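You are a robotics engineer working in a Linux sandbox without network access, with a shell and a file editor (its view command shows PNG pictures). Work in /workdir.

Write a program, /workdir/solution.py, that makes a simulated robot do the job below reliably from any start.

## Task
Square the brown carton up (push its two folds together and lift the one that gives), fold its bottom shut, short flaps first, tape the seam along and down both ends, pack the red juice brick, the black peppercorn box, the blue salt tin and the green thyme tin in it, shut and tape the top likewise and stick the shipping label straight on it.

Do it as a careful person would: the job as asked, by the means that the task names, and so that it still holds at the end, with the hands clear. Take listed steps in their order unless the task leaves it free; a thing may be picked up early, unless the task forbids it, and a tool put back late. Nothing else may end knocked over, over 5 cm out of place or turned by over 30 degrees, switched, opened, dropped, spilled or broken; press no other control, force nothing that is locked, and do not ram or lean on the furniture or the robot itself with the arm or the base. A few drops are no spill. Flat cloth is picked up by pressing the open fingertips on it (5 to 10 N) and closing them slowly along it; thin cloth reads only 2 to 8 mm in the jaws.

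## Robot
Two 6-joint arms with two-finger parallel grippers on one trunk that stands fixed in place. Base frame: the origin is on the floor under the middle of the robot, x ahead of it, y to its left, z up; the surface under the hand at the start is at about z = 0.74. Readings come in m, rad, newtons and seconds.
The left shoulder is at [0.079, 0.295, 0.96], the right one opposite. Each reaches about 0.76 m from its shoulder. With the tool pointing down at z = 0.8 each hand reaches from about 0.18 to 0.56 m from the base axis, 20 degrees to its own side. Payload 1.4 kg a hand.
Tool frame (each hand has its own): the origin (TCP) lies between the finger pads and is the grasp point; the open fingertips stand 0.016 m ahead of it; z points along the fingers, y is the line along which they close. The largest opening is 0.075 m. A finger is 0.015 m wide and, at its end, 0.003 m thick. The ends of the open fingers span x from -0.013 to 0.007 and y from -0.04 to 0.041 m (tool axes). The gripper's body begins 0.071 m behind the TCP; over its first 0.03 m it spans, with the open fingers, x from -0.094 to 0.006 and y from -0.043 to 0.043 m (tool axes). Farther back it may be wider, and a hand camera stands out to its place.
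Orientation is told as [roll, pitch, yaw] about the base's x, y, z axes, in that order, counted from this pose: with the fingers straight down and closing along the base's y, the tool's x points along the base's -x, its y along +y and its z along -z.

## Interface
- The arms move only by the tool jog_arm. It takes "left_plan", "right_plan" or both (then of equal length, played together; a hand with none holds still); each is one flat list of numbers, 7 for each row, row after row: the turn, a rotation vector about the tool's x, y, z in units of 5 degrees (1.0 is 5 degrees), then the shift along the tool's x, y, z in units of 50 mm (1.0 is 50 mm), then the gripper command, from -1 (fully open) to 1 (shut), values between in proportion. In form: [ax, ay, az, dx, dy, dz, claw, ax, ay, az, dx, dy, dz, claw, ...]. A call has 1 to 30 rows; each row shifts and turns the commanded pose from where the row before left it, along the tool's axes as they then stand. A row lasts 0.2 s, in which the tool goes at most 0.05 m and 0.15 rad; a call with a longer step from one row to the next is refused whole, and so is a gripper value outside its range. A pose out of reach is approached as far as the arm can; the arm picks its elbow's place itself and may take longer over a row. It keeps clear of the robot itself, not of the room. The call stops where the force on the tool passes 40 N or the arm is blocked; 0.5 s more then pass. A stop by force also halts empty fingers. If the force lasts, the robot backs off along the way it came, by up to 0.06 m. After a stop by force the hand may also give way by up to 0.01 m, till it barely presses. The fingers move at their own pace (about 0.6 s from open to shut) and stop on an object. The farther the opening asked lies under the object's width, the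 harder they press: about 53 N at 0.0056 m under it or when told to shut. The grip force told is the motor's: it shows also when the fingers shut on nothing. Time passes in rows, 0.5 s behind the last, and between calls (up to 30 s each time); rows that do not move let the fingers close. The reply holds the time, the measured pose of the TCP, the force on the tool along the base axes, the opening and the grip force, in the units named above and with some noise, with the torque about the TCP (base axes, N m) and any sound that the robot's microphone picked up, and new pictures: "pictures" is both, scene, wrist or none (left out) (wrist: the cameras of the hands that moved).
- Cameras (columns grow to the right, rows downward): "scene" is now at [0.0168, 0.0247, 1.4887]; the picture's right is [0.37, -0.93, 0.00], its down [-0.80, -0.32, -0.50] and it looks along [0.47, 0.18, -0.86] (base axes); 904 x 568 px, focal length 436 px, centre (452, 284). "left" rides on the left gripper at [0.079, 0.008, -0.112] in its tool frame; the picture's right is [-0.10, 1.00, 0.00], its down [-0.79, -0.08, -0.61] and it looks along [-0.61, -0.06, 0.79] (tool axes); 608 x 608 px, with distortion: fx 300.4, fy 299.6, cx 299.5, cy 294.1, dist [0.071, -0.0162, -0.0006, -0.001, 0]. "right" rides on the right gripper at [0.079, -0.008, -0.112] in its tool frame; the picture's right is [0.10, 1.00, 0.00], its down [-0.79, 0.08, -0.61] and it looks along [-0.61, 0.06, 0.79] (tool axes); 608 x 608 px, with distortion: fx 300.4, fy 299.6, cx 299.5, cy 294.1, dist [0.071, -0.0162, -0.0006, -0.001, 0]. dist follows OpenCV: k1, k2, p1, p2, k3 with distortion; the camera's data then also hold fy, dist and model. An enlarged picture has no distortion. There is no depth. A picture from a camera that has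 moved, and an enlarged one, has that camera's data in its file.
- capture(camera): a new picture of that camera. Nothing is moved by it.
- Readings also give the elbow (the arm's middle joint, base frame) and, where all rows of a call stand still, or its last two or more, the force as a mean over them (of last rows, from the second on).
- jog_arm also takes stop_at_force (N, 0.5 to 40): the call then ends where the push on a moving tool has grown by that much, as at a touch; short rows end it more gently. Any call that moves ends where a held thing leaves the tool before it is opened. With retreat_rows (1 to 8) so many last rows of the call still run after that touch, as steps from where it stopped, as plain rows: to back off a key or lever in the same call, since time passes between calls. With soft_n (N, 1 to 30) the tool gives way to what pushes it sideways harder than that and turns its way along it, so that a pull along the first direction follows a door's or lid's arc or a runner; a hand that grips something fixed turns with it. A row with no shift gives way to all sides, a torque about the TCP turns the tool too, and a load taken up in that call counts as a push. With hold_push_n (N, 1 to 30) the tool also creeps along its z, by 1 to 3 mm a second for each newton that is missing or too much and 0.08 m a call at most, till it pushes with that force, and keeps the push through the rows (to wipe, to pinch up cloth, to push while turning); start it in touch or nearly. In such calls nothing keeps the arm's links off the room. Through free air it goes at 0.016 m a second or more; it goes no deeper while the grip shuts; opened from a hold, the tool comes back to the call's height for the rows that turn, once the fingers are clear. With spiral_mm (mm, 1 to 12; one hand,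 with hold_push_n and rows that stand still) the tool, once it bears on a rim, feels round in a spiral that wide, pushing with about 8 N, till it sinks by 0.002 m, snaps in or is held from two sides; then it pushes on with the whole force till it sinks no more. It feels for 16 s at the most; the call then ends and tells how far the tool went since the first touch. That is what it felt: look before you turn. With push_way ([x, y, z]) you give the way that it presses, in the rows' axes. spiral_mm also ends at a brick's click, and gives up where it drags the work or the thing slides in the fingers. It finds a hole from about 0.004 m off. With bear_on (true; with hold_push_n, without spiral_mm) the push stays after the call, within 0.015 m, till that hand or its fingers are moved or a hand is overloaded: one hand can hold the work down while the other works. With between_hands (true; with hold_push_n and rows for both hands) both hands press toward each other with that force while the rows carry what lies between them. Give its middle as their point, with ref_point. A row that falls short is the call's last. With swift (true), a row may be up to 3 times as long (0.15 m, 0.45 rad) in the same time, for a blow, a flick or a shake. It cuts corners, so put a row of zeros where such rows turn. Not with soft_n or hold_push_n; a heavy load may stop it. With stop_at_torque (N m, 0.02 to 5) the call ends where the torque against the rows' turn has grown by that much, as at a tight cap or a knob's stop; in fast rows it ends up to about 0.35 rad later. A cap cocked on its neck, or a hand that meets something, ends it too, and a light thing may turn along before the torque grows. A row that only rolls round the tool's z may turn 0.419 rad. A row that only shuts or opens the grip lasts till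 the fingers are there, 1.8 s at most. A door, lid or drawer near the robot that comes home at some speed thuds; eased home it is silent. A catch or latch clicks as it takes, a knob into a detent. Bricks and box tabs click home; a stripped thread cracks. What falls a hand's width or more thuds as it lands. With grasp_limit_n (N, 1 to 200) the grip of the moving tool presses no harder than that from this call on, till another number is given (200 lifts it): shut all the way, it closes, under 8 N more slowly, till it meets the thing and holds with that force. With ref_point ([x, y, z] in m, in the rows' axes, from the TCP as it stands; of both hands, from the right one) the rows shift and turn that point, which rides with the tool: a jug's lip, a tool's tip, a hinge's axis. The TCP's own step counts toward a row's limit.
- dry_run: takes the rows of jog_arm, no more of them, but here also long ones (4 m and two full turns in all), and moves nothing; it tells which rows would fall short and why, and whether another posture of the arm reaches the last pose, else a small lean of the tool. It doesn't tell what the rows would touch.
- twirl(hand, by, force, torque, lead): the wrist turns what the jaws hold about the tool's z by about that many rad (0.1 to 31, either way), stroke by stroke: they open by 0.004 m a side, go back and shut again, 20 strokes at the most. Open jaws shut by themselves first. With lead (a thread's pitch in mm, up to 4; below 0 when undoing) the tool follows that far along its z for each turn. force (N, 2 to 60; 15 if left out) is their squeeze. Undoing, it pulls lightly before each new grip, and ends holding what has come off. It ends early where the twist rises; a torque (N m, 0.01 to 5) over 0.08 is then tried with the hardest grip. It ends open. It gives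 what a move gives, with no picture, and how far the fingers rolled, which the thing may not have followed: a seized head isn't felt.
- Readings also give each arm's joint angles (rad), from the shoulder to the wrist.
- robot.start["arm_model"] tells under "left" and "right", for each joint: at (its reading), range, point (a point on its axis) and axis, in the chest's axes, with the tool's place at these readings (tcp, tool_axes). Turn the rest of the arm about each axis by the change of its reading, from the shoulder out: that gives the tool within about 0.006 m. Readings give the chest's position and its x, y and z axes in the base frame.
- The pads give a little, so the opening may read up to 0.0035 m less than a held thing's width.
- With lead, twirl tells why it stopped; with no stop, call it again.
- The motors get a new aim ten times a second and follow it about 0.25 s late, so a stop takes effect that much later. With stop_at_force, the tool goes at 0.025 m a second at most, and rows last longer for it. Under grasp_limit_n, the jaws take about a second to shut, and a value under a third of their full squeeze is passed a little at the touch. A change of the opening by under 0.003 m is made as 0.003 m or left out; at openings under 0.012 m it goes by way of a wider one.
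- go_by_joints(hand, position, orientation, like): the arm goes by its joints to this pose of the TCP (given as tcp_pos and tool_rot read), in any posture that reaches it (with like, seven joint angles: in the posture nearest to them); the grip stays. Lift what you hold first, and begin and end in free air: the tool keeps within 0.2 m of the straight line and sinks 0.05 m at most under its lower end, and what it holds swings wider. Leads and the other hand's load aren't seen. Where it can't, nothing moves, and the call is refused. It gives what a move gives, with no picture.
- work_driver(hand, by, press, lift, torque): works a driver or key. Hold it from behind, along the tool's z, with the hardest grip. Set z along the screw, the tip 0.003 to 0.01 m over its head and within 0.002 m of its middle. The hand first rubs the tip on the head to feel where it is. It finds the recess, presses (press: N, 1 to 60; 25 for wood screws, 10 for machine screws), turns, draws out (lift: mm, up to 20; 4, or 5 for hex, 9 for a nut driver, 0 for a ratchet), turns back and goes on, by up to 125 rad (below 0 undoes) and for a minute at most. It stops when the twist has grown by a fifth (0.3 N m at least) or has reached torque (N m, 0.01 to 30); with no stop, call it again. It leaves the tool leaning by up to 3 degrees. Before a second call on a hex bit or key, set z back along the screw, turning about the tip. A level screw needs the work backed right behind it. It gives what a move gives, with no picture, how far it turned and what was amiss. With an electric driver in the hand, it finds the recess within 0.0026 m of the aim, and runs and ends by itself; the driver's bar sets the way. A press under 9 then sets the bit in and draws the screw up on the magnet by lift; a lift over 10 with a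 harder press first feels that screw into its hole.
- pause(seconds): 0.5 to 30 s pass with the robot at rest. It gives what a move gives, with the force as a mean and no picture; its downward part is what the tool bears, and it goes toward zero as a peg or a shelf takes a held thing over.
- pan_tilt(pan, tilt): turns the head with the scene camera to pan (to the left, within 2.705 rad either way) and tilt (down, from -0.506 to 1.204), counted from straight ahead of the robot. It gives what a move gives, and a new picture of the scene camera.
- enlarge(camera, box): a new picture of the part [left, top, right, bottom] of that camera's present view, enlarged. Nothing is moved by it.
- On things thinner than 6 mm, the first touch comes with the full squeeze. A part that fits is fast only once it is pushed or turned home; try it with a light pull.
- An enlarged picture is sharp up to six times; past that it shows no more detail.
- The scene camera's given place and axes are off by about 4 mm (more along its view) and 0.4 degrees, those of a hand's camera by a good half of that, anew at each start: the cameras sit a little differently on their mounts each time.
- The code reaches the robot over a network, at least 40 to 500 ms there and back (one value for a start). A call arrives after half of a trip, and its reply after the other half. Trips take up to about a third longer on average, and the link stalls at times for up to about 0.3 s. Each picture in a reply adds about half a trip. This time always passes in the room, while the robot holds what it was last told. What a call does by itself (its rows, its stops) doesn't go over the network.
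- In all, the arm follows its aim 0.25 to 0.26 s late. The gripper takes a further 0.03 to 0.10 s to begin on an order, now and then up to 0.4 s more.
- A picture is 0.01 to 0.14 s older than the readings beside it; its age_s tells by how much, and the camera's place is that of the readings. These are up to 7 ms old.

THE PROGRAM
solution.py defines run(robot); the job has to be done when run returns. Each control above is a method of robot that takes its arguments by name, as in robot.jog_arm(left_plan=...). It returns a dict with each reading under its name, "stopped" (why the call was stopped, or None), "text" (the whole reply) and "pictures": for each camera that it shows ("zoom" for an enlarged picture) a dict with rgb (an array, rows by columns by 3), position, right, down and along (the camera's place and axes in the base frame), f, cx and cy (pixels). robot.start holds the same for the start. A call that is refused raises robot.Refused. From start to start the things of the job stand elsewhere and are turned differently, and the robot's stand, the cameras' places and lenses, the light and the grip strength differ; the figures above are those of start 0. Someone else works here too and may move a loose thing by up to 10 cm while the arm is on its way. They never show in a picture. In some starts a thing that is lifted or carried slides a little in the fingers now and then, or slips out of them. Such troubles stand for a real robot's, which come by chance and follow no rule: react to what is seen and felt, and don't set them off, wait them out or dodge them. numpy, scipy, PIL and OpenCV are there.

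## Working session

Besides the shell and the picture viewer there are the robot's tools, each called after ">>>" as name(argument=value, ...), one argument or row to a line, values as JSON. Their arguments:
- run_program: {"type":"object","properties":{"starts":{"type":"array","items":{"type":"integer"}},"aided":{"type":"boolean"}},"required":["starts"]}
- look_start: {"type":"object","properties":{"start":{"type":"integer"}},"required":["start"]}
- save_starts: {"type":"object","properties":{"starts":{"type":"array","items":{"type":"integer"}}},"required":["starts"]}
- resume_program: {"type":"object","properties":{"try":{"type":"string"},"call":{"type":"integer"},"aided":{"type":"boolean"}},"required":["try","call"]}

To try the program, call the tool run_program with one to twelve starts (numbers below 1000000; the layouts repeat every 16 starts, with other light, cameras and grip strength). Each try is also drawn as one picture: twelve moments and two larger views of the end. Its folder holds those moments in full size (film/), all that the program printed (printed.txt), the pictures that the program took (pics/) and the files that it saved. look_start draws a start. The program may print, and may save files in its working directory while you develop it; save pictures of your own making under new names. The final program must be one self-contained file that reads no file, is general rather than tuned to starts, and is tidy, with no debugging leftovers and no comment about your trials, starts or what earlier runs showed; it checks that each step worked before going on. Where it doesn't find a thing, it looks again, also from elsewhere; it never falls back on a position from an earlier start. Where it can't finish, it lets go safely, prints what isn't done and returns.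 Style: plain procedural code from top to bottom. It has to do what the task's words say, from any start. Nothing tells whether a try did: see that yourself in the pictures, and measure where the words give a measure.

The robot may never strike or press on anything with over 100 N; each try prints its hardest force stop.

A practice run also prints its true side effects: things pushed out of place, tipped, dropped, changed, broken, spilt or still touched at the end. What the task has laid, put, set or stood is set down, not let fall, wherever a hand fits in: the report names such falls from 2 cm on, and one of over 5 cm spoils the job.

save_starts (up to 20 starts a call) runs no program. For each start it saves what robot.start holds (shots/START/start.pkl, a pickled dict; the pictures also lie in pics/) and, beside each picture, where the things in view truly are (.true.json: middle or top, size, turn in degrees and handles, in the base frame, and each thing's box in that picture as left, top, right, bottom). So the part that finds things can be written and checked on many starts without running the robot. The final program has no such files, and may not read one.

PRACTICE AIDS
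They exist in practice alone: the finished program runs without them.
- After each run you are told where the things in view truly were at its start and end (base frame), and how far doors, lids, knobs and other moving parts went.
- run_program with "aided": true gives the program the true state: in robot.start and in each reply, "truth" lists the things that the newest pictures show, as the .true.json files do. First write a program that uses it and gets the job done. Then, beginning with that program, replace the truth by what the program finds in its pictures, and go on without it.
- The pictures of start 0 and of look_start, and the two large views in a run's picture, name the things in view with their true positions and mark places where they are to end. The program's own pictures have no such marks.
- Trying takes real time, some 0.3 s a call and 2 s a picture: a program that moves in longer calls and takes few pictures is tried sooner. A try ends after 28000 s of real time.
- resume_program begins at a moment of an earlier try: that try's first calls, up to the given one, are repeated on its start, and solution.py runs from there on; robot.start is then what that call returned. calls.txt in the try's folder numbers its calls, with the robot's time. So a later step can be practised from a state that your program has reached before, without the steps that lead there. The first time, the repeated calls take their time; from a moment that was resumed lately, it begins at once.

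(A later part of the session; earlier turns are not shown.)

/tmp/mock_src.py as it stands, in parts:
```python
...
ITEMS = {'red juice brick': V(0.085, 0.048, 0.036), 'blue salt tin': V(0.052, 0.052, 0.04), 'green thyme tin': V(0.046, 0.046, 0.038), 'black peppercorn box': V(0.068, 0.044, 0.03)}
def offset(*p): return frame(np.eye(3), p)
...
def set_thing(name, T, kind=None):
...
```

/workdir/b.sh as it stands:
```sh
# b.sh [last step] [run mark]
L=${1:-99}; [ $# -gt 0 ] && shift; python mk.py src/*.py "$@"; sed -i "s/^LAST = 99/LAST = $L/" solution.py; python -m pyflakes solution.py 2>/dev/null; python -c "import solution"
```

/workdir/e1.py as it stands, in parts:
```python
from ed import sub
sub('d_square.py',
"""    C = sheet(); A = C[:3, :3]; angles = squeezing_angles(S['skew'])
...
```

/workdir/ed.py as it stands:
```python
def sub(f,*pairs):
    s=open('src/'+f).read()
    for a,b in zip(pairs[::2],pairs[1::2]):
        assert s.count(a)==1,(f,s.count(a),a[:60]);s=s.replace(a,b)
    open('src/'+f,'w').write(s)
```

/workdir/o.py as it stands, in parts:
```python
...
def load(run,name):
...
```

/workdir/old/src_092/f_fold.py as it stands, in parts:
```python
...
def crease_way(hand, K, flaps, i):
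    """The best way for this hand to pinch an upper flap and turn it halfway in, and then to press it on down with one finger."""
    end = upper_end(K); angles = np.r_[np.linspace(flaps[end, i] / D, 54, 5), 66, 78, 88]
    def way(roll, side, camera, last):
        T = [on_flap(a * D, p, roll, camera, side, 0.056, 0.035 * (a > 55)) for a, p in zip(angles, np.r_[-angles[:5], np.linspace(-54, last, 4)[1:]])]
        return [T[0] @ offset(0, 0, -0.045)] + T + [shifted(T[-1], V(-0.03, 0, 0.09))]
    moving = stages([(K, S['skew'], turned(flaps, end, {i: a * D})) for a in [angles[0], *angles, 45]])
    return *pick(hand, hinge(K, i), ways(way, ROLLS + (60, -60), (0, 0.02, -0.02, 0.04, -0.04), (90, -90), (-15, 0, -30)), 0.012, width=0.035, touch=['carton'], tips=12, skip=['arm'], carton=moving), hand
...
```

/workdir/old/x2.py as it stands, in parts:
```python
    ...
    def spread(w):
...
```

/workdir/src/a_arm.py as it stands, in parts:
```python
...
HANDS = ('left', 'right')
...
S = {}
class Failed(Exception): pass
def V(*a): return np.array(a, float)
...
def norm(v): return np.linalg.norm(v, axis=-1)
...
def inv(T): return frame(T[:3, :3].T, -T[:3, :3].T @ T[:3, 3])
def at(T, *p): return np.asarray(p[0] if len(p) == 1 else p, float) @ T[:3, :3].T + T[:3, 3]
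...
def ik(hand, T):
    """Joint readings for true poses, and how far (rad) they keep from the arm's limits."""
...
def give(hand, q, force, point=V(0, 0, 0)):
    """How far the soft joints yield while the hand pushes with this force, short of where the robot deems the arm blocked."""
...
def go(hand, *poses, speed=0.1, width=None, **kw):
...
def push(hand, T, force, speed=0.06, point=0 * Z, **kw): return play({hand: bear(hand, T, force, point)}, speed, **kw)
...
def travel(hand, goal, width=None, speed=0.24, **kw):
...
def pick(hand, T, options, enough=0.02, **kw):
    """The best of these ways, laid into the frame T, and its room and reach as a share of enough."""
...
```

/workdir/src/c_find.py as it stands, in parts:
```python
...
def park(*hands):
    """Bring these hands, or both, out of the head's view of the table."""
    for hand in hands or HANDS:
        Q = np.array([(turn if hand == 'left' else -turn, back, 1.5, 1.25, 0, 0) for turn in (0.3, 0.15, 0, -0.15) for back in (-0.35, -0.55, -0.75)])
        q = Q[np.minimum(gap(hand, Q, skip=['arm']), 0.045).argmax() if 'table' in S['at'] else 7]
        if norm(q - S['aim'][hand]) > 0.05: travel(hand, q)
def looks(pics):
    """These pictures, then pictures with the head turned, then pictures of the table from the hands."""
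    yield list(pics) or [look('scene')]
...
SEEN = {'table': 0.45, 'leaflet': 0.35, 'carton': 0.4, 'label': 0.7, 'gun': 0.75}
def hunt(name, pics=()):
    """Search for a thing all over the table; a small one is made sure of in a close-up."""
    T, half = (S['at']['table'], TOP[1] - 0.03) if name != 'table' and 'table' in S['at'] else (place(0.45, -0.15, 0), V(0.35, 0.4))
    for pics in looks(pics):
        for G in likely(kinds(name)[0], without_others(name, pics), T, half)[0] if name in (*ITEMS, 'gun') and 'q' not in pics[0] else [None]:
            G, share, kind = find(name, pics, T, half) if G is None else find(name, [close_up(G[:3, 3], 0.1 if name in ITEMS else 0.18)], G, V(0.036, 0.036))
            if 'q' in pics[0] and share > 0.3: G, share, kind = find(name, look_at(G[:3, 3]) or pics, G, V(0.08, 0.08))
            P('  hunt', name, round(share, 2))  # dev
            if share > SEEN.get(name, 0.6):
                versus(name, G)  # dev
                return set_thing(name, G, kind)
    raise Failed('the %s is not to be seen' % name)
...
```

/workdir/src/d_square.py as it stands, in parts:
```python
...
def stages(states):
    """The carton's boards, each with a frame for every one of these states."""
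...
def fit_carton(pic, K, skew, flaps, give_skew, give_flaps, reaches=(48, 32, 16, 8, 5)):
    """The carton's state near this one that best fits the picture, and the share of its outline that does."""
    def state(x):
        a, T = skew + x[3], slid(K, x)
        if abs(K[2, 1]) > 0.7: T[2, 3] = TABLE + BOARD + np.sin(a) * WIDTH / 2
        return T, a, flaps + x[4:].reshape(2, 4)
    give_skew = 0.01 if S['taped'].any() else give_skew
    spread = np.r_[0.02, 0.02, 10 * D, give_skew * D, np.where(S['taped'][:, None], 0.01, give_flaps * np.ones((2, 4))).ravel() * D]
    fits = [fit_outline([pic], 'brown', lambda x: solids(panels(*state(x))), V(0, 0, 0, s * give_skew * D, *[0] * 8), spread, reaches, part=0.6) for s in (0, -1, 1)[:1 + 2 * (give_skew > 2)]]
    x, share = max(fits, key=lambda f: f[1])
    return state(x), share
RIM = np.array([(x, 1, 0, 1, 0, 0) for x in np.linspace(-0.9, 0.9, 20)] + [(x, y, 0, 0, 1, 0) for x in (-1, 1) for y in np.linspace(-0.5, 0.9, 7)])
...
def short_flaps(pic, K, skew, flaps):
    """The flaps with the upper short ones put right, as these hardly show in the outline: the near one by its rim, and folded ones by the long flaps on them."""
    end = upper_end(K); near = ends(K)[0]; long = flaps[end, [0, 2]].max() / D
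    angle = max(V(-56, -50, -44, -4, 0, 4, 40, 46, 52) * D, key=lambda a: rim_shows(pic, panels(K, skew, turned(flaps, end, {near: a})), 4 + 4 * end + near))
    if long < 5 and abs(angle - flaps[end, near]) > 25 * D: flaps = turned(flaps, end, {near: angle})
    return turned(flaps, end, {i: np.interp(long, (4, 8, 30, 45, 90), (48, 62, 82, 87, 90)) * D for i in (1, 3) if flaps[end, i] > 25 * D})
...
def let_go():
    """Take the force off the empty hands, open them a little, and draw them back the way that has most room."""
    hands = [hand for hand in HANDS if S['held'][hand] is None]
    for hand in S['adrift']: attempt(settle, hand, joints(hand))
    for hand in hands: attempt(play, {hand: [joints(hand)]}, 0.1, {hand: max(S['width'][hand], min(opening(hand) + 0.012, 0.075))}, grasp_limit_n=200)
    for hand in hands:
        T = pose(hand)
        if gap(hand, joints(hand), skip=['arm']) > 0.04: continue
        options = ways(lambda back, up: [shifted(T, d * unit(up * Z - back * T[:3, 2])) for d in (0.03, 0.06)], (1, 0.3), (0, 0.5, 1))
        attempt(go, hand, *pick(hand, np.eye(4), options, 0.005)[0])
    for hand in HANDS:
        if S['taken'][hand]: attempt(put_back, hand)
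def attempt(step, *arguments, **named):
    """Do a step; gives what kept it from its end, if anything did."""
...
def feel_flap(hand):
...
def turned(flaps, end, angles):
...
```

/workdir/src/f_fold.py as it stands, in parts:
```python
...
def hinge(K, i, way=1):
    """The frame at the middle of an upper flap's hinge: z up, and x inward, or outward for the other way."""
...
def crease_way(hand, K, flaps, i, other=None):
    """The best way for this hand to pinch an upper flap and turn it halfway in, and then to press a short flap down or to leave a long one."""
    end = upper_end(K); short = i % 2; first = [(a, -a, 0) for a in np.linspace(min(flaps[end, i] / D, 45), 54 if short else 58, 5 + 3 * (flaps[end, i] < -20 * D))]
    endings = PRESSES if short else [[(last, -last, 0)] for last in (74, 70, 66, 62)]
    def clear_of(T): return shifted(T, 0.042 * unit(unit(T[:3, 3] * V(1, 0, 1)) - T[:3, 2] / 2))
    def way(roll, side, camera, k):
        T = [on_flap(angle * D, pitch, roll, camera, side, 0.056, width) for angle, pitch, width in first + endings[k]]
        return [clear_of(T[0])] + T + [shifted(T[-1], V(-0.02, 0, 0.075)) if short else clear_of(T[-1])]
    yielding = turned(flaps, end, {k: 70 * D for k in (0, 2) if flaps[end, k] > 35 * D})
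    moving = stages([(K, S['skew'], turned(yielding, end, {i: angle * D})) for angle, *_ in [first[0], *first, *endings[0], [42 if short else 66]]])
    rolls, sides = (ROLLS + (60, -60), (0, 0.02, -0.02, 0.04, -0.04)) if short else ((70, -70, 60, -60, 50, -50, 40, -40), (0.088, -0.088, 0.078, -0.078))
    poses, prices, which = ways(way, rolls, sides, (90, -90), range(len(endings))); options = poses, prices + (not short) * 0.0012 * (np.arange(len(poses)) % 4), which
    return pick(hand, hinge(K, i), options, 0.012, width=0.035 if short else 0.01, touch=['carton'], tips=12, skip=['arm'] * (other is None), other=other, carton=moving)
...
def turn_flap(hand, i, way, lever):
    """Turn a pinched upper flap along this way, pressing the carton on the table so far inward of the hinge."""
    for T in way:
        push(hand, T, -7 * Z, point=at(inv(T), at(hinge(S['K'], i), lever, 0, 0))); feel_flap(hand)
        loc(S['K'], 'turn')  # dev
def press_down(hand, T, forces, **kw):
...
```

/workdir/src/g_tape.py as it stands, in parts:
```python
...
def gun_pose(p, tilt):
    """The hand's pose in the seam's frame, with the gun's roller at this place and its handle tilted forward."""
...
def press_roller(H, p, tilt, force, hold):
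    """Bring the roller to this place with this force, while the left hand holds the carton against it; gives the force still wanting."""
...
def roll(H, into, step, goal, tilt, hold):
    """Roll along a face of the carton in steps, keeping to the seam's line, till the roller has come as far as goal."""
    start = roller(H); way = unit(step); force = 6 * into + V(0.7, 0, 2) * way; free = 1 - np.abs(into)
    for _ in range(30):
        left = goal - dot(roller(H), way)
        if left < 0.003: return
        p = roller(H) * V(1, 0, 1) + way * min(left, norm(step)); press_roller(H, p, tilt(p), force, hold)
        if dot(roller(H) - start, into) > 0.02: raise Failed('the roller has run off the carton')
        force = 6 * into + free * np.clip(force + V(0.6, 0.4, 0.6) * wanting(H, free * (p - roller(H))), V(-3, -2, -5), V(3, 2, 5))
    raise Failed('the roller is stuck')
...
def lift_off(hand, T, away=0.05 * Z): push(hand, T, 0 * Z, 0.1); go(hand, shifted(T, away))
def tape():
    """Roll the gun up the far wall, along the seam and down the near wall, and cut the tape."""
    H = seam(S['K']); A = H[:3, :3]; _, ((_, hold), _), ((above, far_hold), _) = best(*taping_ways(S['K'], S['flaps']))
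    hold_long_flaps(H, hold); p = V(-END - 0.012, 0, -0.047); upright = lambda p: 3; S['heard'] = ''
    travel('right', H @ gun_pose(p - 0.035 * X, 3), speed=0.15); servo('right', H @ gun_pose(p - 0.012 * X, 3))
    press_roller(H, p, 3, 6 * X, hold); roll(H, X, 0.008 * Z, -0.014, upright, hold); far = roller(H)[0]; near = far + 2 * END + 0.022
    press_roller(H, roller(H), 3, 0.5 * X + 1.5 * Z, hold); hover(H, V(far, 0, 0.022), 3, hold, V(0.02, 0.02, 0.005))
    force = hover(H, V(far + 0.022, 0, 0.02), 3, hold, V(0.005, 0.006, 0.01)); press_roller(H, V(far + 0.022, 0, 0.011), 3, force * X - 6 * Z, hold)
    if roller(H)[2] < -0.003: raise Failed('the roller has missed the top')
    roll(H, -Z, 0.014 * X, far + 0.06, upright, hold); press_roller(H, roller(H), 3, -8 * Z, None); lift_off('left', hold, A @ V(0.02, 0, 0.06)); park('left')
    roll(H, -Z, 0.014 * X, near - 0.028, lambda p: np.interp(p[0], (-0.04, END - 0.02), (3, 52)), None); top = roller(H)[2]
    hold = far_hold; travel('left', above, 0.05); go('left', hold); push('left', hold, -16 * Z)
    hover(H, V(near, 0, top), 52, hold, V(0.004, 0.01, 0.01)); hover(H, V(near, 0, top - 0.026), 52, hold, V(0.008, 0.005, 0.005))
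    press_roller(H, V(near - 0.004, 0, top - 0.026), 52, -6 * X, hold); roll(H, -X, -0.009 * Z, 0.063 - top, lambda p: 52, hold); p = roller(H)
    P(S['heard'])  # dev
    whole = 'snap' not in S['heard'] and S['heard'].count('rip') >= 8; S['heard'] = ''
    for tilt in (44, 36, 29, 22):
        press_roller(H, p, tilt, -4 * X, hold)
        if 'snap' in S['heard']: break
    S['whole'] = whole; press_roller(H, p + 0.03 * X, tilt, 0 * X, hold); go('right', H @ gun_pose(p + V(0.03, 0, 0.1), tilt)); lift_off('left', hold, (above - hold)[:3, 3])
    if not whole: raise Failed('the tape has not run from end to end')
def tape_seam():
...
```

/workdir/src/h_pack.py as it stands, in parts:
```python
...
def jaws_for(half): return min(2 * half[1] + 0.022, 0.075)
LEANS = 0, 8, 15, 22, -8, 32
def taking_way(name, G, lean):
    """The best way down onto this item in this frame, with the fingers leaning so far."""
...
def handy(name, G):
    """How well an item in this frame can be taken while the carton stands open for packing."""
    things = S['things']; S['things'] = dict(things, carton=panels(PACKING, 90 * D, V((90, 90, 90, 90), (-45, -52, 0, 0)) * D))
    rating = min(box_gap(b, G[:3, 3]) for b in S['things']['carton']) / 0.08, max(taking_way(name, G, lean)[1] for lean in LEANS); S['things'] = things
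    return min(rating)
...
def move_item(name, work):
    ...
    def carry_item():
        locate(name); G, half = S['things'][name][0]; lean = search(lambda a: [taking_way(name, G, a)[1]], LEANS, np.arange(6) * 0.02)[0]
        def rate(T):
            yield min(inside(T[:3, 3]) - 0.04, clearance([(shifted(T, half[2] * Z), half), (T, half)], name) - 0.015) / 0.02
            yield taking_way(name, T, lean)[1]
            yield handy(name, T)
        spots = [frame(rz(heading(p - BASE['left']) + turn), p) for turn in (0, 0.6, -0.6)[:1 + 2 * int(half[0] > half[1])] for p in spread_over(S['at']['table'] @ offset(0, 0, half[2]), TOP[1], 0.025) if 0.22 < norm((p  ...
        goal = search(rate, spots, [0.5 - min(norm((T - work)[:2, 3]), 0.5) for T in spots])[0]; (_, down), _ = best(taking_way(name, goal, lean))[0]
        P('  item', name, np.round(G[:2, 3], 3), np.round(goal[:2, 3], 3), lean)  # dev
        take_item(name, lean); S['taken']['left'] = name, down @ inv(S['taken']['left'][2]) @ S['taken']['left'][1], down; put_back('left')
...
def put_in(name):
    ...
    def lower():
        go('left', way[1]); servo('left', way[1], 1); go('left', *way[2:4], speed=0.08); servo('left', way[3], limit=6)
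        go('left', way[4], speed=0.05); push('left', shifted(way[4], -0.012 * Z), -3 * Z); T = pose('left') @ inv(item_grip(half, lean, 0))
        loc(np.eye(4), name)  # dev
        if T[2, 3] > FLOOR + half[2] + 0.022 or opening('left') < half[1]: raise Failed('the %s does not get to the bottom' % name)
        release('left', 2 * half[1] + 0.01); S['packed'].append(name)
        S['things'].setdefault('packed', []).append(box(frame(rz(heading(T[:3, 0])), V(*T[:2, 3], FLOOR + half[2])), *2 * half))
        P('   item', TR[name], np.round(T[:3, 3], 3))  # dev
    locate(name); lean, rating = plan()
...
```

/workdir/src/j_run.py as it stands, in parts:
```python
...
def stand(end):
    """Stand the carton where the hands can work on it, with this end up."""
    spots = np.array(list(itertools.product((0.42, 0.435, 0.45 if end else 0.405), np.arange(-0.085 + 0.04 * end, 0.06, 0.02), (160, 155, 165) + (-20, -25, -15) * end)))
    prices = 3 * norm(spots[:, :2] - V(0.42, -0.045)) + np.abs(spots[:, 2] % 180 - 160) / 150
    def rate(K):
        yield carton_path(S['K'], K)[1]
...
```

```bash
cd /workdir; for f in runs/099_start27 runs/097_start17 runs/097_start30 runs/096_start30 runs/094_start21 runs/094_start17; do echo == $f; grep -B3 -m2 'left the tool' $f/log.txt | grep -v '^!!' | cut -c1-210; done; grep -n '^43[3-9]\|^ *43[3-9]' runs/099_start21/calls.txt | cut -c1-200
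```

```text
== runs/099_start27
   T press ([0.471, 0.084, 0.795], -29.0, 90) bbf:90 btf:36 fbf:90 ftf:42 lbf:90 ltf:86 lw:90 rbf:90 rtf:86 rw:90
       l [ 0.098 -0.005  0.101] [ 1.5 -2.5 -0. ] r [0.001 0.042 0.05 ] [  0.7  -2.3 -13.2]
#708 t=1163.8 r p=[ 0.4067 -0.0589  0.9084] F=[-0.2 -0.8  3.7] o=0.0000
#709 t=1165.8 l p=[0.4319 0.0857 0.9532] F=[-130.5  241.1   93. ] o=0.0140 stopped in row 4 (left hand): the held thing left the tool; the commanded pose is now the measured one
== runs/097_start17
#406 t=646.4 r p=[ 0.4201 -0.0347  0.8976] F=[-0.8 -1.1 -6.1] o=0.0000
   T press ([0.332, -0.183, 0.87], -28.0, 90) bbf:31 lbf:85 lw:90 rbf:84 rw:90
       l [ 0.099 -0.009 -0.096] [-0.1  1.8 -2.1] r [ 0.004  0.011 -0.029] [ 0.4 -1.3  6.1]
#407 t=648.8 r p=[ 0.4247 -0.0309  0.9148] F=[-8.7 -9.6 24.2] o=0.0000 stopped in row 6 (left hand): the held thing left the tool; the commanded pose is now the measured one
== runs/097_start30
#300 t=564.5 l p=[0.4001 0.1607 0.9608] F=[ 0.9 -0.7  0.1] o=0.0397
#301 t=565.6 l p=[0.3994 0.1609 0.9598] F=[ 0.2 -0.3  0.4] o=0.0397
#302 t=567.1 l p=[0.3994 0.161  0.9598] F=[ 0.4 -0.4  0.1] o=0.0022
#303 t=569.6 l p=[0.3677 0.1638 0.9108] F=[-0.6  1.7 -0.9] o=0.0000 stopped in row 6 (left hand): the held thing left the tool; the commanded pose is now the measured one
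== runs/096_start30
#95 t=162.3 r p=[ 0.5479 -0.377   0.7502] F=[ 0.2 -0.1 -2.3] o=0.0550
#96 t=163.4 r p=[ 0.5475 -0.377   0.7498] F=[-0.2 -0.1 -1.5] o=0.0550
#97 t=164.7 r p=[ 0.548  -0.3774  0.7497] F=[-0.  -0.  -1.6] o=0.0218
#98 t=167.4 r p=[ 0.5612 -0.3778  0.8376] F=[-1.  -0.3 -1. ] o=0.0000 stopped in row 6 (right hand): the held thing left the tool; the commanded pose is now the measured one
== runs/094_start21
#160 t=252.8 r p=[ 0.4037 -0.2847  0.7797] F=[-3.7 -2.2 -1.5] o=0.0046
   T turn ([0.486, -0.084, 0.745], -80.0, 2) bbf:-32
       l [-0.176  0.04   0.113] [-1.7  0.6  2.4] r [-0.091 -0.197  0.04 ] [-4.  -1.7 -1.5]
#161 t=254.9 r p=[ 0.399  -0.2881  0.778 ] F=[-0.2 -0.2 -0.5] o=0.0000 stopped in row 4 (right hand): the held thing left the tool; the commanded pose is now the measured one
== runs/094_start17
#421 t=684.7 l p=[ 0.3681 -0.0575  0.9442] F=[  0.3   0.7 -13.8] o=0.0353
   T press ([0.407, -0.075, 0.869], -21.0, 90) bbf:13 fbf:13 ftf:-5 lbf:79 lw:90 rbf:78 rw:90
       l [ 0.042 -0.02  -0.076] [-0.1  0.8 13.8] r [-0.018 -0.342 -0.286] [ 0.1  0.  -0.1]
#422 t=686.5 l p=[ 0.3718 -0.0548  0.9363] F=[ 0.4  5.6 -6.2] o=0.0349 stopped in row 4 (left hand): the held thing left the tool; the commanded pose is now the measured one
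433:433 750.4 s jog_arm
434:434 751.4 s jog_arm
435:435 752.3 s go_by_joints
436:436 753.8 s jog_arm
437:437 755.3 s jog_arm
438:438 763.4 s jog_arm
439:439 766.3 s jog_arm
```

```bash
cd /workdir; cat > e_.py <<'E'
from ed import sub
sub('g_tape.py', """        if left < 0.003: return
""", """        if left < 0.003 or 'snap' in S['heard']: return
""", """    hold = far_hold; travel(""", """    if 'snap' in S['heard']: raise Failed('the tape has torn')
    hold = far_hold; travel(""", """    whole = 'snap' not in S['heard'] and S['heard'].count('rip') >= 8; S['heard'] = ''
    for tilt in (44, 36, 29, 22):
        press_roller(H, p, tilt, -4 * X, hold)
        if 'snap' in S['heard']: break
    S['whole'] = whole; press_roller(H, p + 0.03 * X, tilt, 0 * X, hold); go('right', H @ gun_pose(p + V(0.03, 0, 0.1), tilt)); lift_off('left', hold, (above - hold)[:3, 3])
    if not whole: raise""", """    whole = p[2] < top - 0.045 and S['heard'].count('rip') >= 8
    for tilt in (52, 44, 36, 29, 22):
        if tilt < 52: press_roller(H, p, tilt, -4 * X, hold)
        if 'snap' in S['heard']: break
    S['whole'] = whole; press_roller(H, p + 0.03 * X, tilt, 0 * X, hold); lift_off('left', hold, (above - hold)[:3, 3]); attempt(park, 'left'); go('right', H @ gun_pose(p + V(0.03, 0, 0.1), tilt))
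    if not whole: raise""")
sub('c_find.py', """    for hand in hands or HANDS:
        Q = np.array(""", """    def park_one(hand):
        Q = np.array(""", """        if norm(q - S['aim'][hand]) > 0.05: travel(hand, q)
""", """        if norm(q - S['aim'][hand]) > 0.05: travel(hand, q)
    for hand in [hand for hand in hands or HANDS if attempt(park_one, hand)]: park_one(hand)
""")
sub('d_square.py', """        attempt(go, hand, *pick(hand, np.eye(4), options, 0.005)[0])
""", """        way, rating = pick(hand, np.eye(4), options, 0.005)
        if rating > -100: attempt(go, hand, *way)
""", "    if long < 5 and abs(", "    if long < 20 and abs(", """    x, share = max(fits, key=lambda f: f[1])
    return state(x), share""", """    x, share = max(fits, key=lambda f: f[1]); x[4:] *= (spread[4:] > 3.5 * D) | (np.abs(x[4:]) > 6 * D)
    return state(x), share""")
sub('f_fold.py', """    yielding = turned(flaps, end, {k: 70 * D for k in (0, 2) if flaps[end, k] > 35 * D})
    moving = stages([(K, S['skew'], turned(yielding, end""", """    moving = stages([(K, S['skew'], turned(flaps, end""", "((70, -70, 60, -60, 50, -50, 40, -40), (0.088", "((70, -70, 65, -65, 60, -60, 50, -50, 40, -40), (0.088",
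"""        push(hand, T, -7 * Z, point=at(inv(T), at(hinge(S['K'], i), lever, 0, 0))); feel_flap(hand)
""", """        point = at(inv(T), at(hinge(S['K'], i), lever, 0, 0)); force = min(7, 0.16 / np.abs(give(hand, ik(hand, T)[0], Z, point)).max())
        if attempt(push, hand, T, -force * Z, point=point): push(hand, T, -0.6 * force * Z, point=point)
        feel_flap(hand)
""")
sub('j_run.py', "(0.42, 0.435, 0.45 if end else 0.405)", "V(0.405, 0.42, 0.435) + 0.028 * end", "V(0.42, -0.045))", "V(0.42 + 0.028 * end, -0.045))")
E
python e_.py; grep -v '^#' runs/099_start23/log.txt | tail -22 | cut -c1-160; python - <<'E'
import json,glob
for s in range(16):
    f=sorted(glob.glob(f'/workdir/shots/{s}/*scene*.true.json')+glob.glob(f'/workdir/shots/{s}/pics/*scene*.true.json'))
    if f:
        t=json.load(open(f[0])); t=t if isinstance(t,list) else t.get('things',t)
        print(s,[(x['name'].split()[0],x['centre'][:2]) for x in t if any(k in x['name'] for k in ('tin','brick','peppercorn','gun'))])
E
```

```text
  at carton 0.97 [ 0.391 -0.006  0.74 ] 3 err [ 0 -1 -2] -0.3
calibrated right 581 0.83 [-0.2 -0.2  0.9 -1.4  1.4  0.8] [ 0.   -0.01 -0.14 -0.01  0.04  0.  ] [-0.3 -1.1 -0.1] [-2. -2. -2.]
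  at carton 0.97 [ 0.391 -0.006  0.74 ] 3 err [ 0 -1 -2] -0.3
  hunt gun 0.94
  at gun  [ 0.392 -0.363  0.769] 26 err [1 1 0] 0.6
  hunt red juice brick 0.67
  at red  [0.305 0.317 0.758] 68 err [-1 -1  0] 0.1
  hunt blue salt tin 0.74
  at blue  [0.317 0.198 0.76 ] -5 err [-1 -1  0] 0
  hunt green thyme tin 0.51
  hunt green thyme tin 0.5
  hunt green thyme tin 0
  hunt green thyme tin 0.26
  hunt green thyme tin 0.5
  hunt green thyme tin 0.51
  hunt green thyme tin 0.29
  hunt green thyme tin 0.24
  hunt green thyme tin 0
  hunt green thyme tin 0
  hunt green thyme tin 0
TROUBLE the green thyme tin is not to be seen
FAILED finding the things the green thyme tin is not to be seen
0 [('red', [0.367, 0.168]), ('black', [0.488, 0.368]), ('blue', [0.378, 0.344]), ('green', [0.45, 0.18])]
1 [('red', [0.348, 0.387]), ('black', [0.453, 0.229]), ('blue', [0.536, 0.399]), ('green', [0.343, 0.261])]
2 [('red', [0.421, -0.031]), ('black', [0.576, -0.089]), ('blue', [0.504, -0.121]), ('green', [0.653, -0.038])]
3 [('red', [0.422, 0.218]), ('black', [0.312, 0.229]), ('blue', [0.492, 0.33]), ('green', [0.337, 0.319]), ('red', [0.455, -0.279])]
4 [('red', [0.337, 0.388]), ('black', [0.408, 0.307]), ('blue', [0.515, 0.23]), ('green', [0.543, 0.374])]
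5 [('red', [0.269, 0.156]), ('black', [0.411, 0.278]), ('blue', [0.408, 0.142]), ('green', [0.258, 0.366])]
6 [('red', [0.398, 0.269]), ('black', [0.41, 0.37]), ('blue', [0.594, 0.443]), ('green', [0.488, 0.39])]
7 [('red', [0.306, 0.318]), ('black', [0.524, 0.302]), ('blue', [0.318, 0.199]), ('green', [0.189, 0.181])]
8 [('red', [0.415, -0.086]), ('black', [0.42, 0.15]), ('blue', [0.529, -0.017]), ('green', [0.366, -0.004])]
9 [('red', [0.53, 0.056]), ('black', [0.285, 0.013]), ('blue', [0.408, 0.167]), ('green', [0.431, -0.234])]
10 [('red', [0.311, 0.171]), ('black', [0.47, 0.322]), ('blue', [0.259, 0.268]), ('green', [0.357, 0.312])]
11 [('red', [0.497, 0.362]), ('black', [0.27, 0.383]), ('blue', [0.415, 0.213]), ('green', [0.334, 0.237])]
12 [('red', [0.296, 0.224]), ('black', [0.304, 0.352]), ('blue', [0.446, 0.219]), ('green', [0.404, 0.384]), ('red', [0.427, -0.3])]
13 [('red', [0.337, 0.263]), ('black', [0.447, 0.246]), ('blue', [0.377, 0.166]), ('green', [0.439, 0.327])]
14 [('red', [0.379, 0.316]), ('black', [0.57, 0.315]), ('blue', [0.445, 0.171]), ('green', [0.563, 0.219])]
15 [('red', [0.347, 0.281]), ('black', [0.457, 0.31]), ('blue', [0.431, 0.206]), ('green', [0.441, 0.401]), ('red', [0.481, -0.286])]
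```

```bash
cd /workdir; cat > t_.py <<'E'
from o import *
load('099_start21','s1'); 
n='green thyme tin'
for k in ITEMS:
    if k!=n: S['things'].pop(k,None)
set_thing('blue salt tin',offset(0.318,0.199,0.76)); 
for p in ((0.189,0.181),(0.175,0.19)):
  set_thing(n,offset(*p,0.759))
  for lean in LEANS: print(lean,end=' '); taking_way(n,S['things'][n][0][0],lean)
E
python t_.py
```

```text
0   chose left [0] -0.016 {'plate': ((-0.016), 1), 'self': ((-0.013), 1)}
8   chose left [80] -0.0277 {'reach': ((0.04), 1, [-0.6, 0.1, 2.7, 0.5, 0.1, -2.0]), 'self': ((-0.028), 1)}
15   chose left [280] -0.0273 {'self': ((-0.027), 1)}
22   chose left [280] -0.0294 {'self': ((-0.029), 1)}
-8   chose left [0] -0.0055 {'plate': ((-0.006), 1), 'self': ((-0.001), 1)}
32   chose left [260] -0.0305 {'plate': ((-0.031), 1), 'self': ((-0.028), 1)}
0   chose left [0] -0.016 {'plate': ((-0.016), 1), 'self': ((-0.013), 1)}
8   chose left [0] -0.0292 {'plate': ((-0.029), 1), 'self': ((-0.027), 1)}
15   chose left [0] -0.0427 {'plate': ((-0.043), 1), 'self': ((-0.042), 1)}
22   chose left [220] -0.0428 {'plate': ((-0.018), 0), 'self': ((-0.043), 1)}
-8   chose left [0] -0.0055 {'plate': ((-0.006), 1), 'self': ((-0.001), 1)}
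32   chose left [240] -0.0383 {'plate': ((-0.02), 0), 'self': ((-0.038), 1)}
```

```bash
cd /workdir; sed -i 's/for lean in LEANS:/for lean in (-12,-16,-20,-24,-30):/' t_.py; python t_.py
```

```text
-12   chose left [0] -0.0013 {'plate': ((-0.001), 1), 'self': ((0.004), 1)}
-16   chose left [0] 0.0021 {'plate': ((0.002), 1), 'self': ((0.008), 1)}
-20   chose left [0] 0.0047 {'plate': ((0.005), 1)}
-24   chose left [0] 0.008 {}
-30   chose left [320] 0.0063 {'plate': ((0.006), 0)}
-12   chose left [0] -0.0013 {'plate': ((-0.001), 1), 'self': ((0.004), 1)}
-16   chose left [0] 0.0021 {'plate': ((0.002), 1), 'self': ((0.008), 1)}
-20   chose left [0] 0.0047 {'plate': ((0.005), 1)}
-24   chose left [0] 0.0066 {'plate': ((0.007), 1)}
-30   chose left [0] 0.0051 {'blue salt tin': ((0.005), 1)}
```

```bash
cd /workdir; cat > e_.py <<'E'
from ed import sub
sub('h_pack.py', "LEANS = 0, 8, 15, 22, -8, 32\n", "LEANS = 0, 8, 15, 22, -8, 32, -24\n", "[1] for lean in LEANS); S['things']", "[1] for lean in LEANS[:-1]); S['things']",
"LEANS, np.arange(6) * 0.02)[0]", "LEANS, np.arange(7) * 0.02)[0]", "LEANS, np.arange(6) * 0.02)\n", "LEANS, np.arange(7) * 0.02)\n", "TR[name], np", "TR.get(name), np")
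sub('c_find.py', "            if 'q' in pics[0] and share > 0.3: G", "            if share > 0.3 and ('q' in pics[0] or name in (*ITEMS, 'gun') and share < SEEN.get(name, 0.6)): G")
E
python e_.py; sh b.sh; cat mm.sh; time sh mm.sh s1 99 091_start17 091_start21 2>&1 | tail -12 | cut -c1-250
```

```text
# mm.sh mark last run... : mock runs, two at a time, one line each
m=$1; l=$2; shift; shift
printf '%s\n' "$@" | OMP_NUM_THREADS=1 OPENBLAS_NUM_THREADS=1 xargs -P2 -I{} sh -c "python mock.py {} $m $l > /tmp/mock_{}.txt 2>&1"
for r in "$@"; do echo "$r: $(sed 's/  */ /g; s/\[ /[/g; s/ \]/]/g' /tmp/mock_$r.txt | grep -v ^Stopped | tr '\n' '|' | cut -c1-${W:-900})"; done
091_start17:  opening [0.48 -0.055] 8 1 []| gun spot [0.612 -0.417] -2 0.6 ready -72.5| opening spot [0.48 -0.055] 8 1| move left [0.42 -0.045 0.868] 160 1.0| low crease [0.4]| low crease [0.4]| gun spot [0.324 -0.303] -55 0.94 ready 1.0| tip [0.43 0
091_start21:  item red juice brick [0.267 0.156] [0.476 0.357] 0| item blue salt tin [0.406 0.142] [0.301 0.281] 0| opening [0.46 -0.08] 8 1 []| gun spot [0.202 -0.477] 23 0.6 ready 1.0| opening spot [0.46 -0.08] 8 0.6| move left [0.42 -0.045 0.868] 
real	3m54.090s
user	6m8.541s
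sys	0m12.513s
```

```bash
cd /workdir; cat /tmp/mock_091_start17.txt /tmp/mock_091_start21.txt | cut -c1-150 | tail -42
```

```text
  opening [ 0.48  -0.055] 8 1 []
  gun spot [ 0.612 -0.417] -2 0.6 ready -72.5
  opening spot [ 0.48  -0.055] 8 1
  move left [ 0.42  -0.045  0.868] 160 1.0
   low crease [0.4]
   low crease [0.4]
  gun spot [ 0.324 -0.303] -55 0.94 ready 1.0
  tip [0.43 0.02] 1
  move left [ 0.463 -0.045  0.795] 160 0.9
  item black peppercorn box [0.452 0.229] [0.336 0.408] 32
   low put_in [0.3, 0.0]
   low take_item [0.3]
   low crease [0.4]
   low crease [0.4]
DONE [233s]
  item red juice brick [0.267 0.156] [0.476 0.357] 0
  item blue salt tin [0.406 0.142] [0.301 0.281] 0
  opening [ 0.46 -0.08] 8 1 []
  gun spot [ 0.202 -0.477] 23 0.6 ready 1.0
  opening spot [ 0.46 -0.08] 8 0.6
  move left [ 0.42  -0.045  0.868] 165 1.0
   low crease [0.4]
   low crease [0.4]
   low tip_over [3.2, 0.4, 1.0]
  tip [0.43 0.  ] 0.3925011045983858
  move right [ 0.448 -0.045  0.795] 165 0.49
   low put_in [1.0, 0.0]
   low put_in [1.0, 0.0]
   low put_in [1.0, 0.0]
   low put_in [0.9, 0.0]
   low crease [0.4]
   low crease [0.4]
DONE [156s]
```

>>> run_program(
  starts=[32,33,35,37,38,39,42,43,44,45,46,47],
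  aided=true,
)

```text
start 32: the program ran to its end; ended at 1831 s after 1103 calls; force stops 0; side effects: none; picture: runs/101_start32/film.png
truly, at the start (base frame, m): brown carton middle [0.449, -0.025, 0.742], turned -124.0 degrees; red juice brick middle [0.367, 0.168, 0.758], turned -97.0 degrees; brown carton inside top [0.41, 0.001, 0.818], turned -124.0 degrees; black peppercorn box middle [0.488, 0.368, 0.755], turned 29.0 degrees; blue salt tin middle [0.378, 0.344, 0.76], turned 135.0 degrees; green thyme tin middle [0.45, 0.18, 0.759], turned -50.0 degrees; shipping label middle [0.592, 0.208, 0.815], turned -95.0 degrees; brown carton back bottom flap middle [0.289, -0.098, 0.751], turned to 0.0 degrees (shut 90.0, open 0.0); brown carton front bottom flap middle [0.373, 0.026, 0.742], turned to 0.0 degrees (shut 90.0, open 0.0); brown carton back wall middle [0.365, -0.149, 0.751], turned to 178.0 degrees (shut 90.0, open 0.0); brown carton left bottom flap middle [0.394, 0.049, 0.748], turned to 0.0 degrees (shut 90.0, open 0.0); brown carton left wall middle [0.466, 0.0, 0.748], turned to 2.0 degrees (shut 90.0, open 0.0); brown carton back top flap middle [0.441, -0.2, 0.751], turned to 0.0 degrees (shut 90.0, open 0.0); brown carton front top flap middle [0.525, -0.076, 0.742], turned to 0.0 degrees (shut 90.0, open 0.0); brown carton left top flap middle [0.538, -0.049, 0.748], turned to 0.0 degrees (shut 90.0, open 0.0); label feeder middle [0.618, 0.206, 0.777], turned -95.0 degrees
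truly, at the end (base frame, m): brown carton middle [0.398, -0.135, 0.795], turned 156.0 degrees; blue salt tin middle [0.467, -0.039, 0.766], turned 117.0 degrees; green thyme tin middle [0.438, -0.1, 0.765], turned -50.0 degrees; shipping label middle [0.592, 0.208, 0.815], turned -95.0 degrees; brown carton front top flap middle [0.404, -0.12, 0.882], turned to 25.6 degrees (shut 90.0, open 0.0); red tape gun middle [0.271, -0.483, 0.769], turned 19.0 degrees; purple shallot pot middle [0.3, -0.57, 0.76], turned 90.0 degrees; blue thyme pot middle [0.375, -0.57, 0.76], turned 90.0 degrees
truly, parts that move: brown carton back bottom flap turns from 90 (shut) to 0 (open) degrees: 0 at the start, -85.5 to 90.3 on the way, 90 at the end; brown carton front bottom flap turns from 90 (shut) to 0 (open) degrees: 0 at the start, -2.4 to 90.3 on the way, 90 at the end; brown carton back wall turns from 90 (shut) to 0 (open) degrees: 178 at the start, 45 to 178 on the way, 90.1 at the end; brown carton left bottom flap turns from 90 (shut) to 0 (open) degrees: 0 at the start, 0 to 99.1 on the way, 89.7 at the end; brown carton left wall turns from 90 (shut) to 0 (open) degrees: 2 at the start, 2 to 135 on the way, 89.9 at the end; brown carton back top flap turns from 90 (shut) to 0 (open) degrees: 0 at the start, -95.3 to 90.3 on the way, 47.9 at the end; brown carton front top flap turns from 90 (shut) to 0 (open) degrees: 0 at the start, 0 to 58.7 on the way, 25.6 at the end; brown carton left top flap turns from 90 (shut) to 0 (open) degrees: 0 at the start, -4.3 to 90.8 on the way, 86.7 at the end
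Stopped, as the tape has not run from end to end. Not done: taping the top, sticking the label on, putting the gun back.

start 33: the program ran to its end; ended at 1436 s after 933 calls; force stops 0; side effects: none; picture: runs/101_start33/film.png
truly, at the start (base frame, m): brown carton middle [0.413, 0.04, 0.742], turned -105.0 degrees; red juice brick middle [0.348, 0.387, 0.758], turned 56.0 degrees; brown carton inside top [0.368, 0.052, 0.818], turned -105.0 degrees; black peppercorn box middle [0.453, 0.229, 0.755], turned -18.0 degrees; blue salt tin middle [0.536, 0.399, 0.76], turned -25.0 degrees; green thyme tin middle [0.343, 0.261, 0.759], turned 39.0 degrees; shipping label middle [0.557, 0.246, 0.815], turned -96.0 degrees; brown carton back bottom flap middle [0.286, -0.081, 0.751], turned to 0.0 degrees (shut 90.0, open 0.0); brown carton front bottom flap middle [0.325, 0.064, 0.742], turned to 0.0 degrees (shut 90.0, open 0.0); brown carton left bottom flap middle [0.337, 0.092, 0.748], turned to 0.0 degrees (shut 90.0, open 0.0); brown carton back wall middle [0.375, -0.105, 0.751], turned to 178.0 degrees (shut 90.0, open 0.0); brown carton left wall middle [0.421, 0.069, 0.748], turned to 2.0 degrees (shut 90.0, open 0.0); brown carton back top flap middle [0.463, -0.128, 0.751], turned to 0.0 degrees (shut 90.0, open 0.0); label feeder middle [0.583, 0.243, 0.777], turned -96.0 degrees; brown carton front top flap middle [0.502, 0.017, 0.742], turned to 0.0 degrees (shut 90.0, open 0.0); brown carton left top flap middle [0.506, 0.047, 0.748], turned to 0.0 degrees (shut 90.0, open 0.0)
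truly, at the end (base frame, m): brown carton middle [0.49, 0.003, 0.795], turned -26.0 degrees; green thyme tin middle [0.466, -0.105, 0.765], turned 14.0 degrees; shipping label middle [0.475, -0.039, 0.85], turned -116.0 degrees; red tape gun middle [0.412, -0.328, 0.769], turned 10.0 degrees; purple shallot pot middle [0.3, -0.52, 0.76], turned 90.0 degrees; blue thyme pot middle [0.375, -0.52, 0.76], turned 90.0 degrees; brown carton back top flap middle [0.44, -0.101, 0.848], turned to 90.2 degrees (shut 90.0, open 0.0)
truly, parts that move: brown carton back bottom flap turns from 90 (shut) to 0 (open) degrees: 0 at the start, -87.8 to 90.3 on the way, 90 at the end; brown carton front bottom flap turns from 90 (shut) to 0 (open) degrees: 0 at the start, -3.7 to 90.3 on the way, 90 at the end; brown carton left bottom flap turns from 90 (shut) to 0 (open) degrees: 0 at the start, -0.3 to 95.2 on the way, 89.7 at the end; brown carton back wall turns from 90 (shut) to 0 (open) degrees: 178 at the start, 45 to 178 on the way, 90.1 at the end; brown carton left wall turns from 90 (shut) to 0 (open) degrees: 2 at the start, 2 to 135 on the way, 89.9 at the end; brown carton back top flap turns from 90 (shut) to 0 (open) degrees: 0 at the start, -1.3 to 90.3 on the way, 90.2 at the end; brown carton front top flap turns from 90 (shut) to 0 (open) degrees: 0 at the start, -93.2 to 90.3 on the way, 90.2 at the end; brown carton left top flap turns from 90 (shut) to 0 (open) degrees: 0 at the start, -111 to 107.3 on the way, 89.9 at the end

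start 35: the program ran to its end; ended at 697 s after 437 calls; force stops 0; side effects: none; picture: runs/101_start35/film.png
truly, at the start (base frame, m): brown carton middle [0.394, -0.03, 0.742], turned 7.0 degrees; red juice brick middle [0.422, 0.218, 0.758], turned 29.0 degrees; brown carton inside top [0.399, -0.077, 0.818], turned 7.0 degrees; black peppercorn box middle [0.312, 0.229, 0.755], turned -145.0 degrees; blue salt tin middle [0.492, 0.33, 0.76], turned -139.0 degrees; green thyme tin middle [0.337, 0.319, 0.759], turned -91.0 degrees; shipping label middle [0.535, 0.188, 0.815], turned -89.0 degrees; brown carton left top flap middle [0.354, 0.053, 0.748], turned to 0.0 degrees (shut 90.0, open 0.0); brown carton front top flap middle [0.383, 0.06, 0.742], turned to 0.0 degrees (shut 90.0, open 0.0); brown carton left wall middle [0.364, -0.034, 0.748], turned to 2.0 degrees (shut 90.0, open 0.0); brown carton left bottom flap middle [0.374, -0.121, 0.748], turned to 0.0 degrees (shut 90.0, open 0.0); label feeder middle [0.561, 0.189, 0.777], turned -89.0 degrees; brown carton front bottom flap middle [0.404, -0.121, 0.742], turned to 0.0 degrees (shut 90.0, open 0.0); brown carton back top flap middle [0.532, 0.078, 0.751], turned to 0.0 degrees (shut 90.0, open 0.0); brown carton back wall middle [0.543, -0.013, 0.751], turned to 178.0 degrees (shut 90.0, open 0.0); red tape gun middle [0.455, -0.279, 0.769], turned 5.0 degrees
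truly, at the end (base frame, m): brown carton middle [0.402, -0.397, 0.742], turned -31.0 degrees; red juice brick middle [0.422, 0.218, 0.758], turned 29.0 degrees; brown carton inside top [0.378, -0.437, 0.819], turned -31.0 degrees; black peppercorn box middle [0.312, 0.229, 0.755], turned -145.0 degrees; blue salt tin middle [0.492, 0.33, 0.76], turned -139.0 degrees; green thyme tin middle [0.337, 0.319, 0.759], turned -91.0 degrees; shipping label middle [0.535, 0.189, 0.815], turned -90.0 degrees; brown carton back wall middle [0.4, -0.396, 0.895], turned to 89.3 degrees (shut 90.0, open 0.0); brown carton back top flap middle [0.448, -0.318, 0.896], turned to -0.6 degrees (shut 90.0, open 0.0); brown carton back bottom flap middle [0.357, -0.467, 0.872], turned to 38.3 degrees (shut 90.0, open 0.0); brown carton left bottom flap middle [0.316, -0.405, 0.819], turned to 86.7 degrees (shut 90.0, open 0.0); brown carton left wall middle [0.31, -0.341, 0.819], turned to 90.7 degrees (shut 90.0, open 0.0); brown carton left top flap middle [0.355, -0.266, 0.819], turned to 0.1 degrees (shut 90.0, open 0.0); red tape gun middle [0.249, -0.471, 0.772], turned 18.0 degrees; brown carton front bottom flap middle [0.355, -0.475, 0.742], turned to -0.0 degrees (shut 90.0, open 0.0); purple shallot pot middle [0.3, -0.57, 0.76], turned 90.0 degrees
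truly, parts that move: brown carton left top flap turns from 90 (shut) to 0 (open) degrees: 0 at the start, 0 to 0.4 on the way, 0.1 at the end; brown carton front top flap turns from 90 (shut) to 0 (open) degrees: 0 at the start, 0 to 2.7 on the way, 0.1 at the end; brown carton left wall turns from 90 (shut) to 0 (open) degrees: 2 at the start, 2 to 135 on the way, 90.7 at the end; brown carton left bottom flap turns from 90 (shut) to 0 (open) degrees: 0 at the start, 0 to 100.9 on the way, 86.7 at the end; brown carton front bottom flap turns from 90 (shut) to 0 (open) degrees: 0 at the start, -2.6 to 1 on the way, -0 at the end; brown carton back top flap turns from 90 (shut) to 0 (open) degrees: 0 at the start, -0.6 to 2.8 on the way, -0.6 at the end; brown carton back wall turns from 90 (shut) to 0 (open) degrees: 178 at the start, 45 to 178 on the way, 89.3 at the end; brown carton back bottom flap turns from 90 (shut) to 0 (open) degrees: 0 at the start, -86.1 to 90.3 on the way, 38.3 at the end
Stopped, as the carton cannot be made out. Not done: taping the bottom, turning the carton over, packing, folding the top, taping the top, sticking the label on, putting the gun back.

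start 37: the program ran to its end; ended at 1639 s after 894 calls; force stops 0; side effects: none; picture: runs/101_start37/film.png
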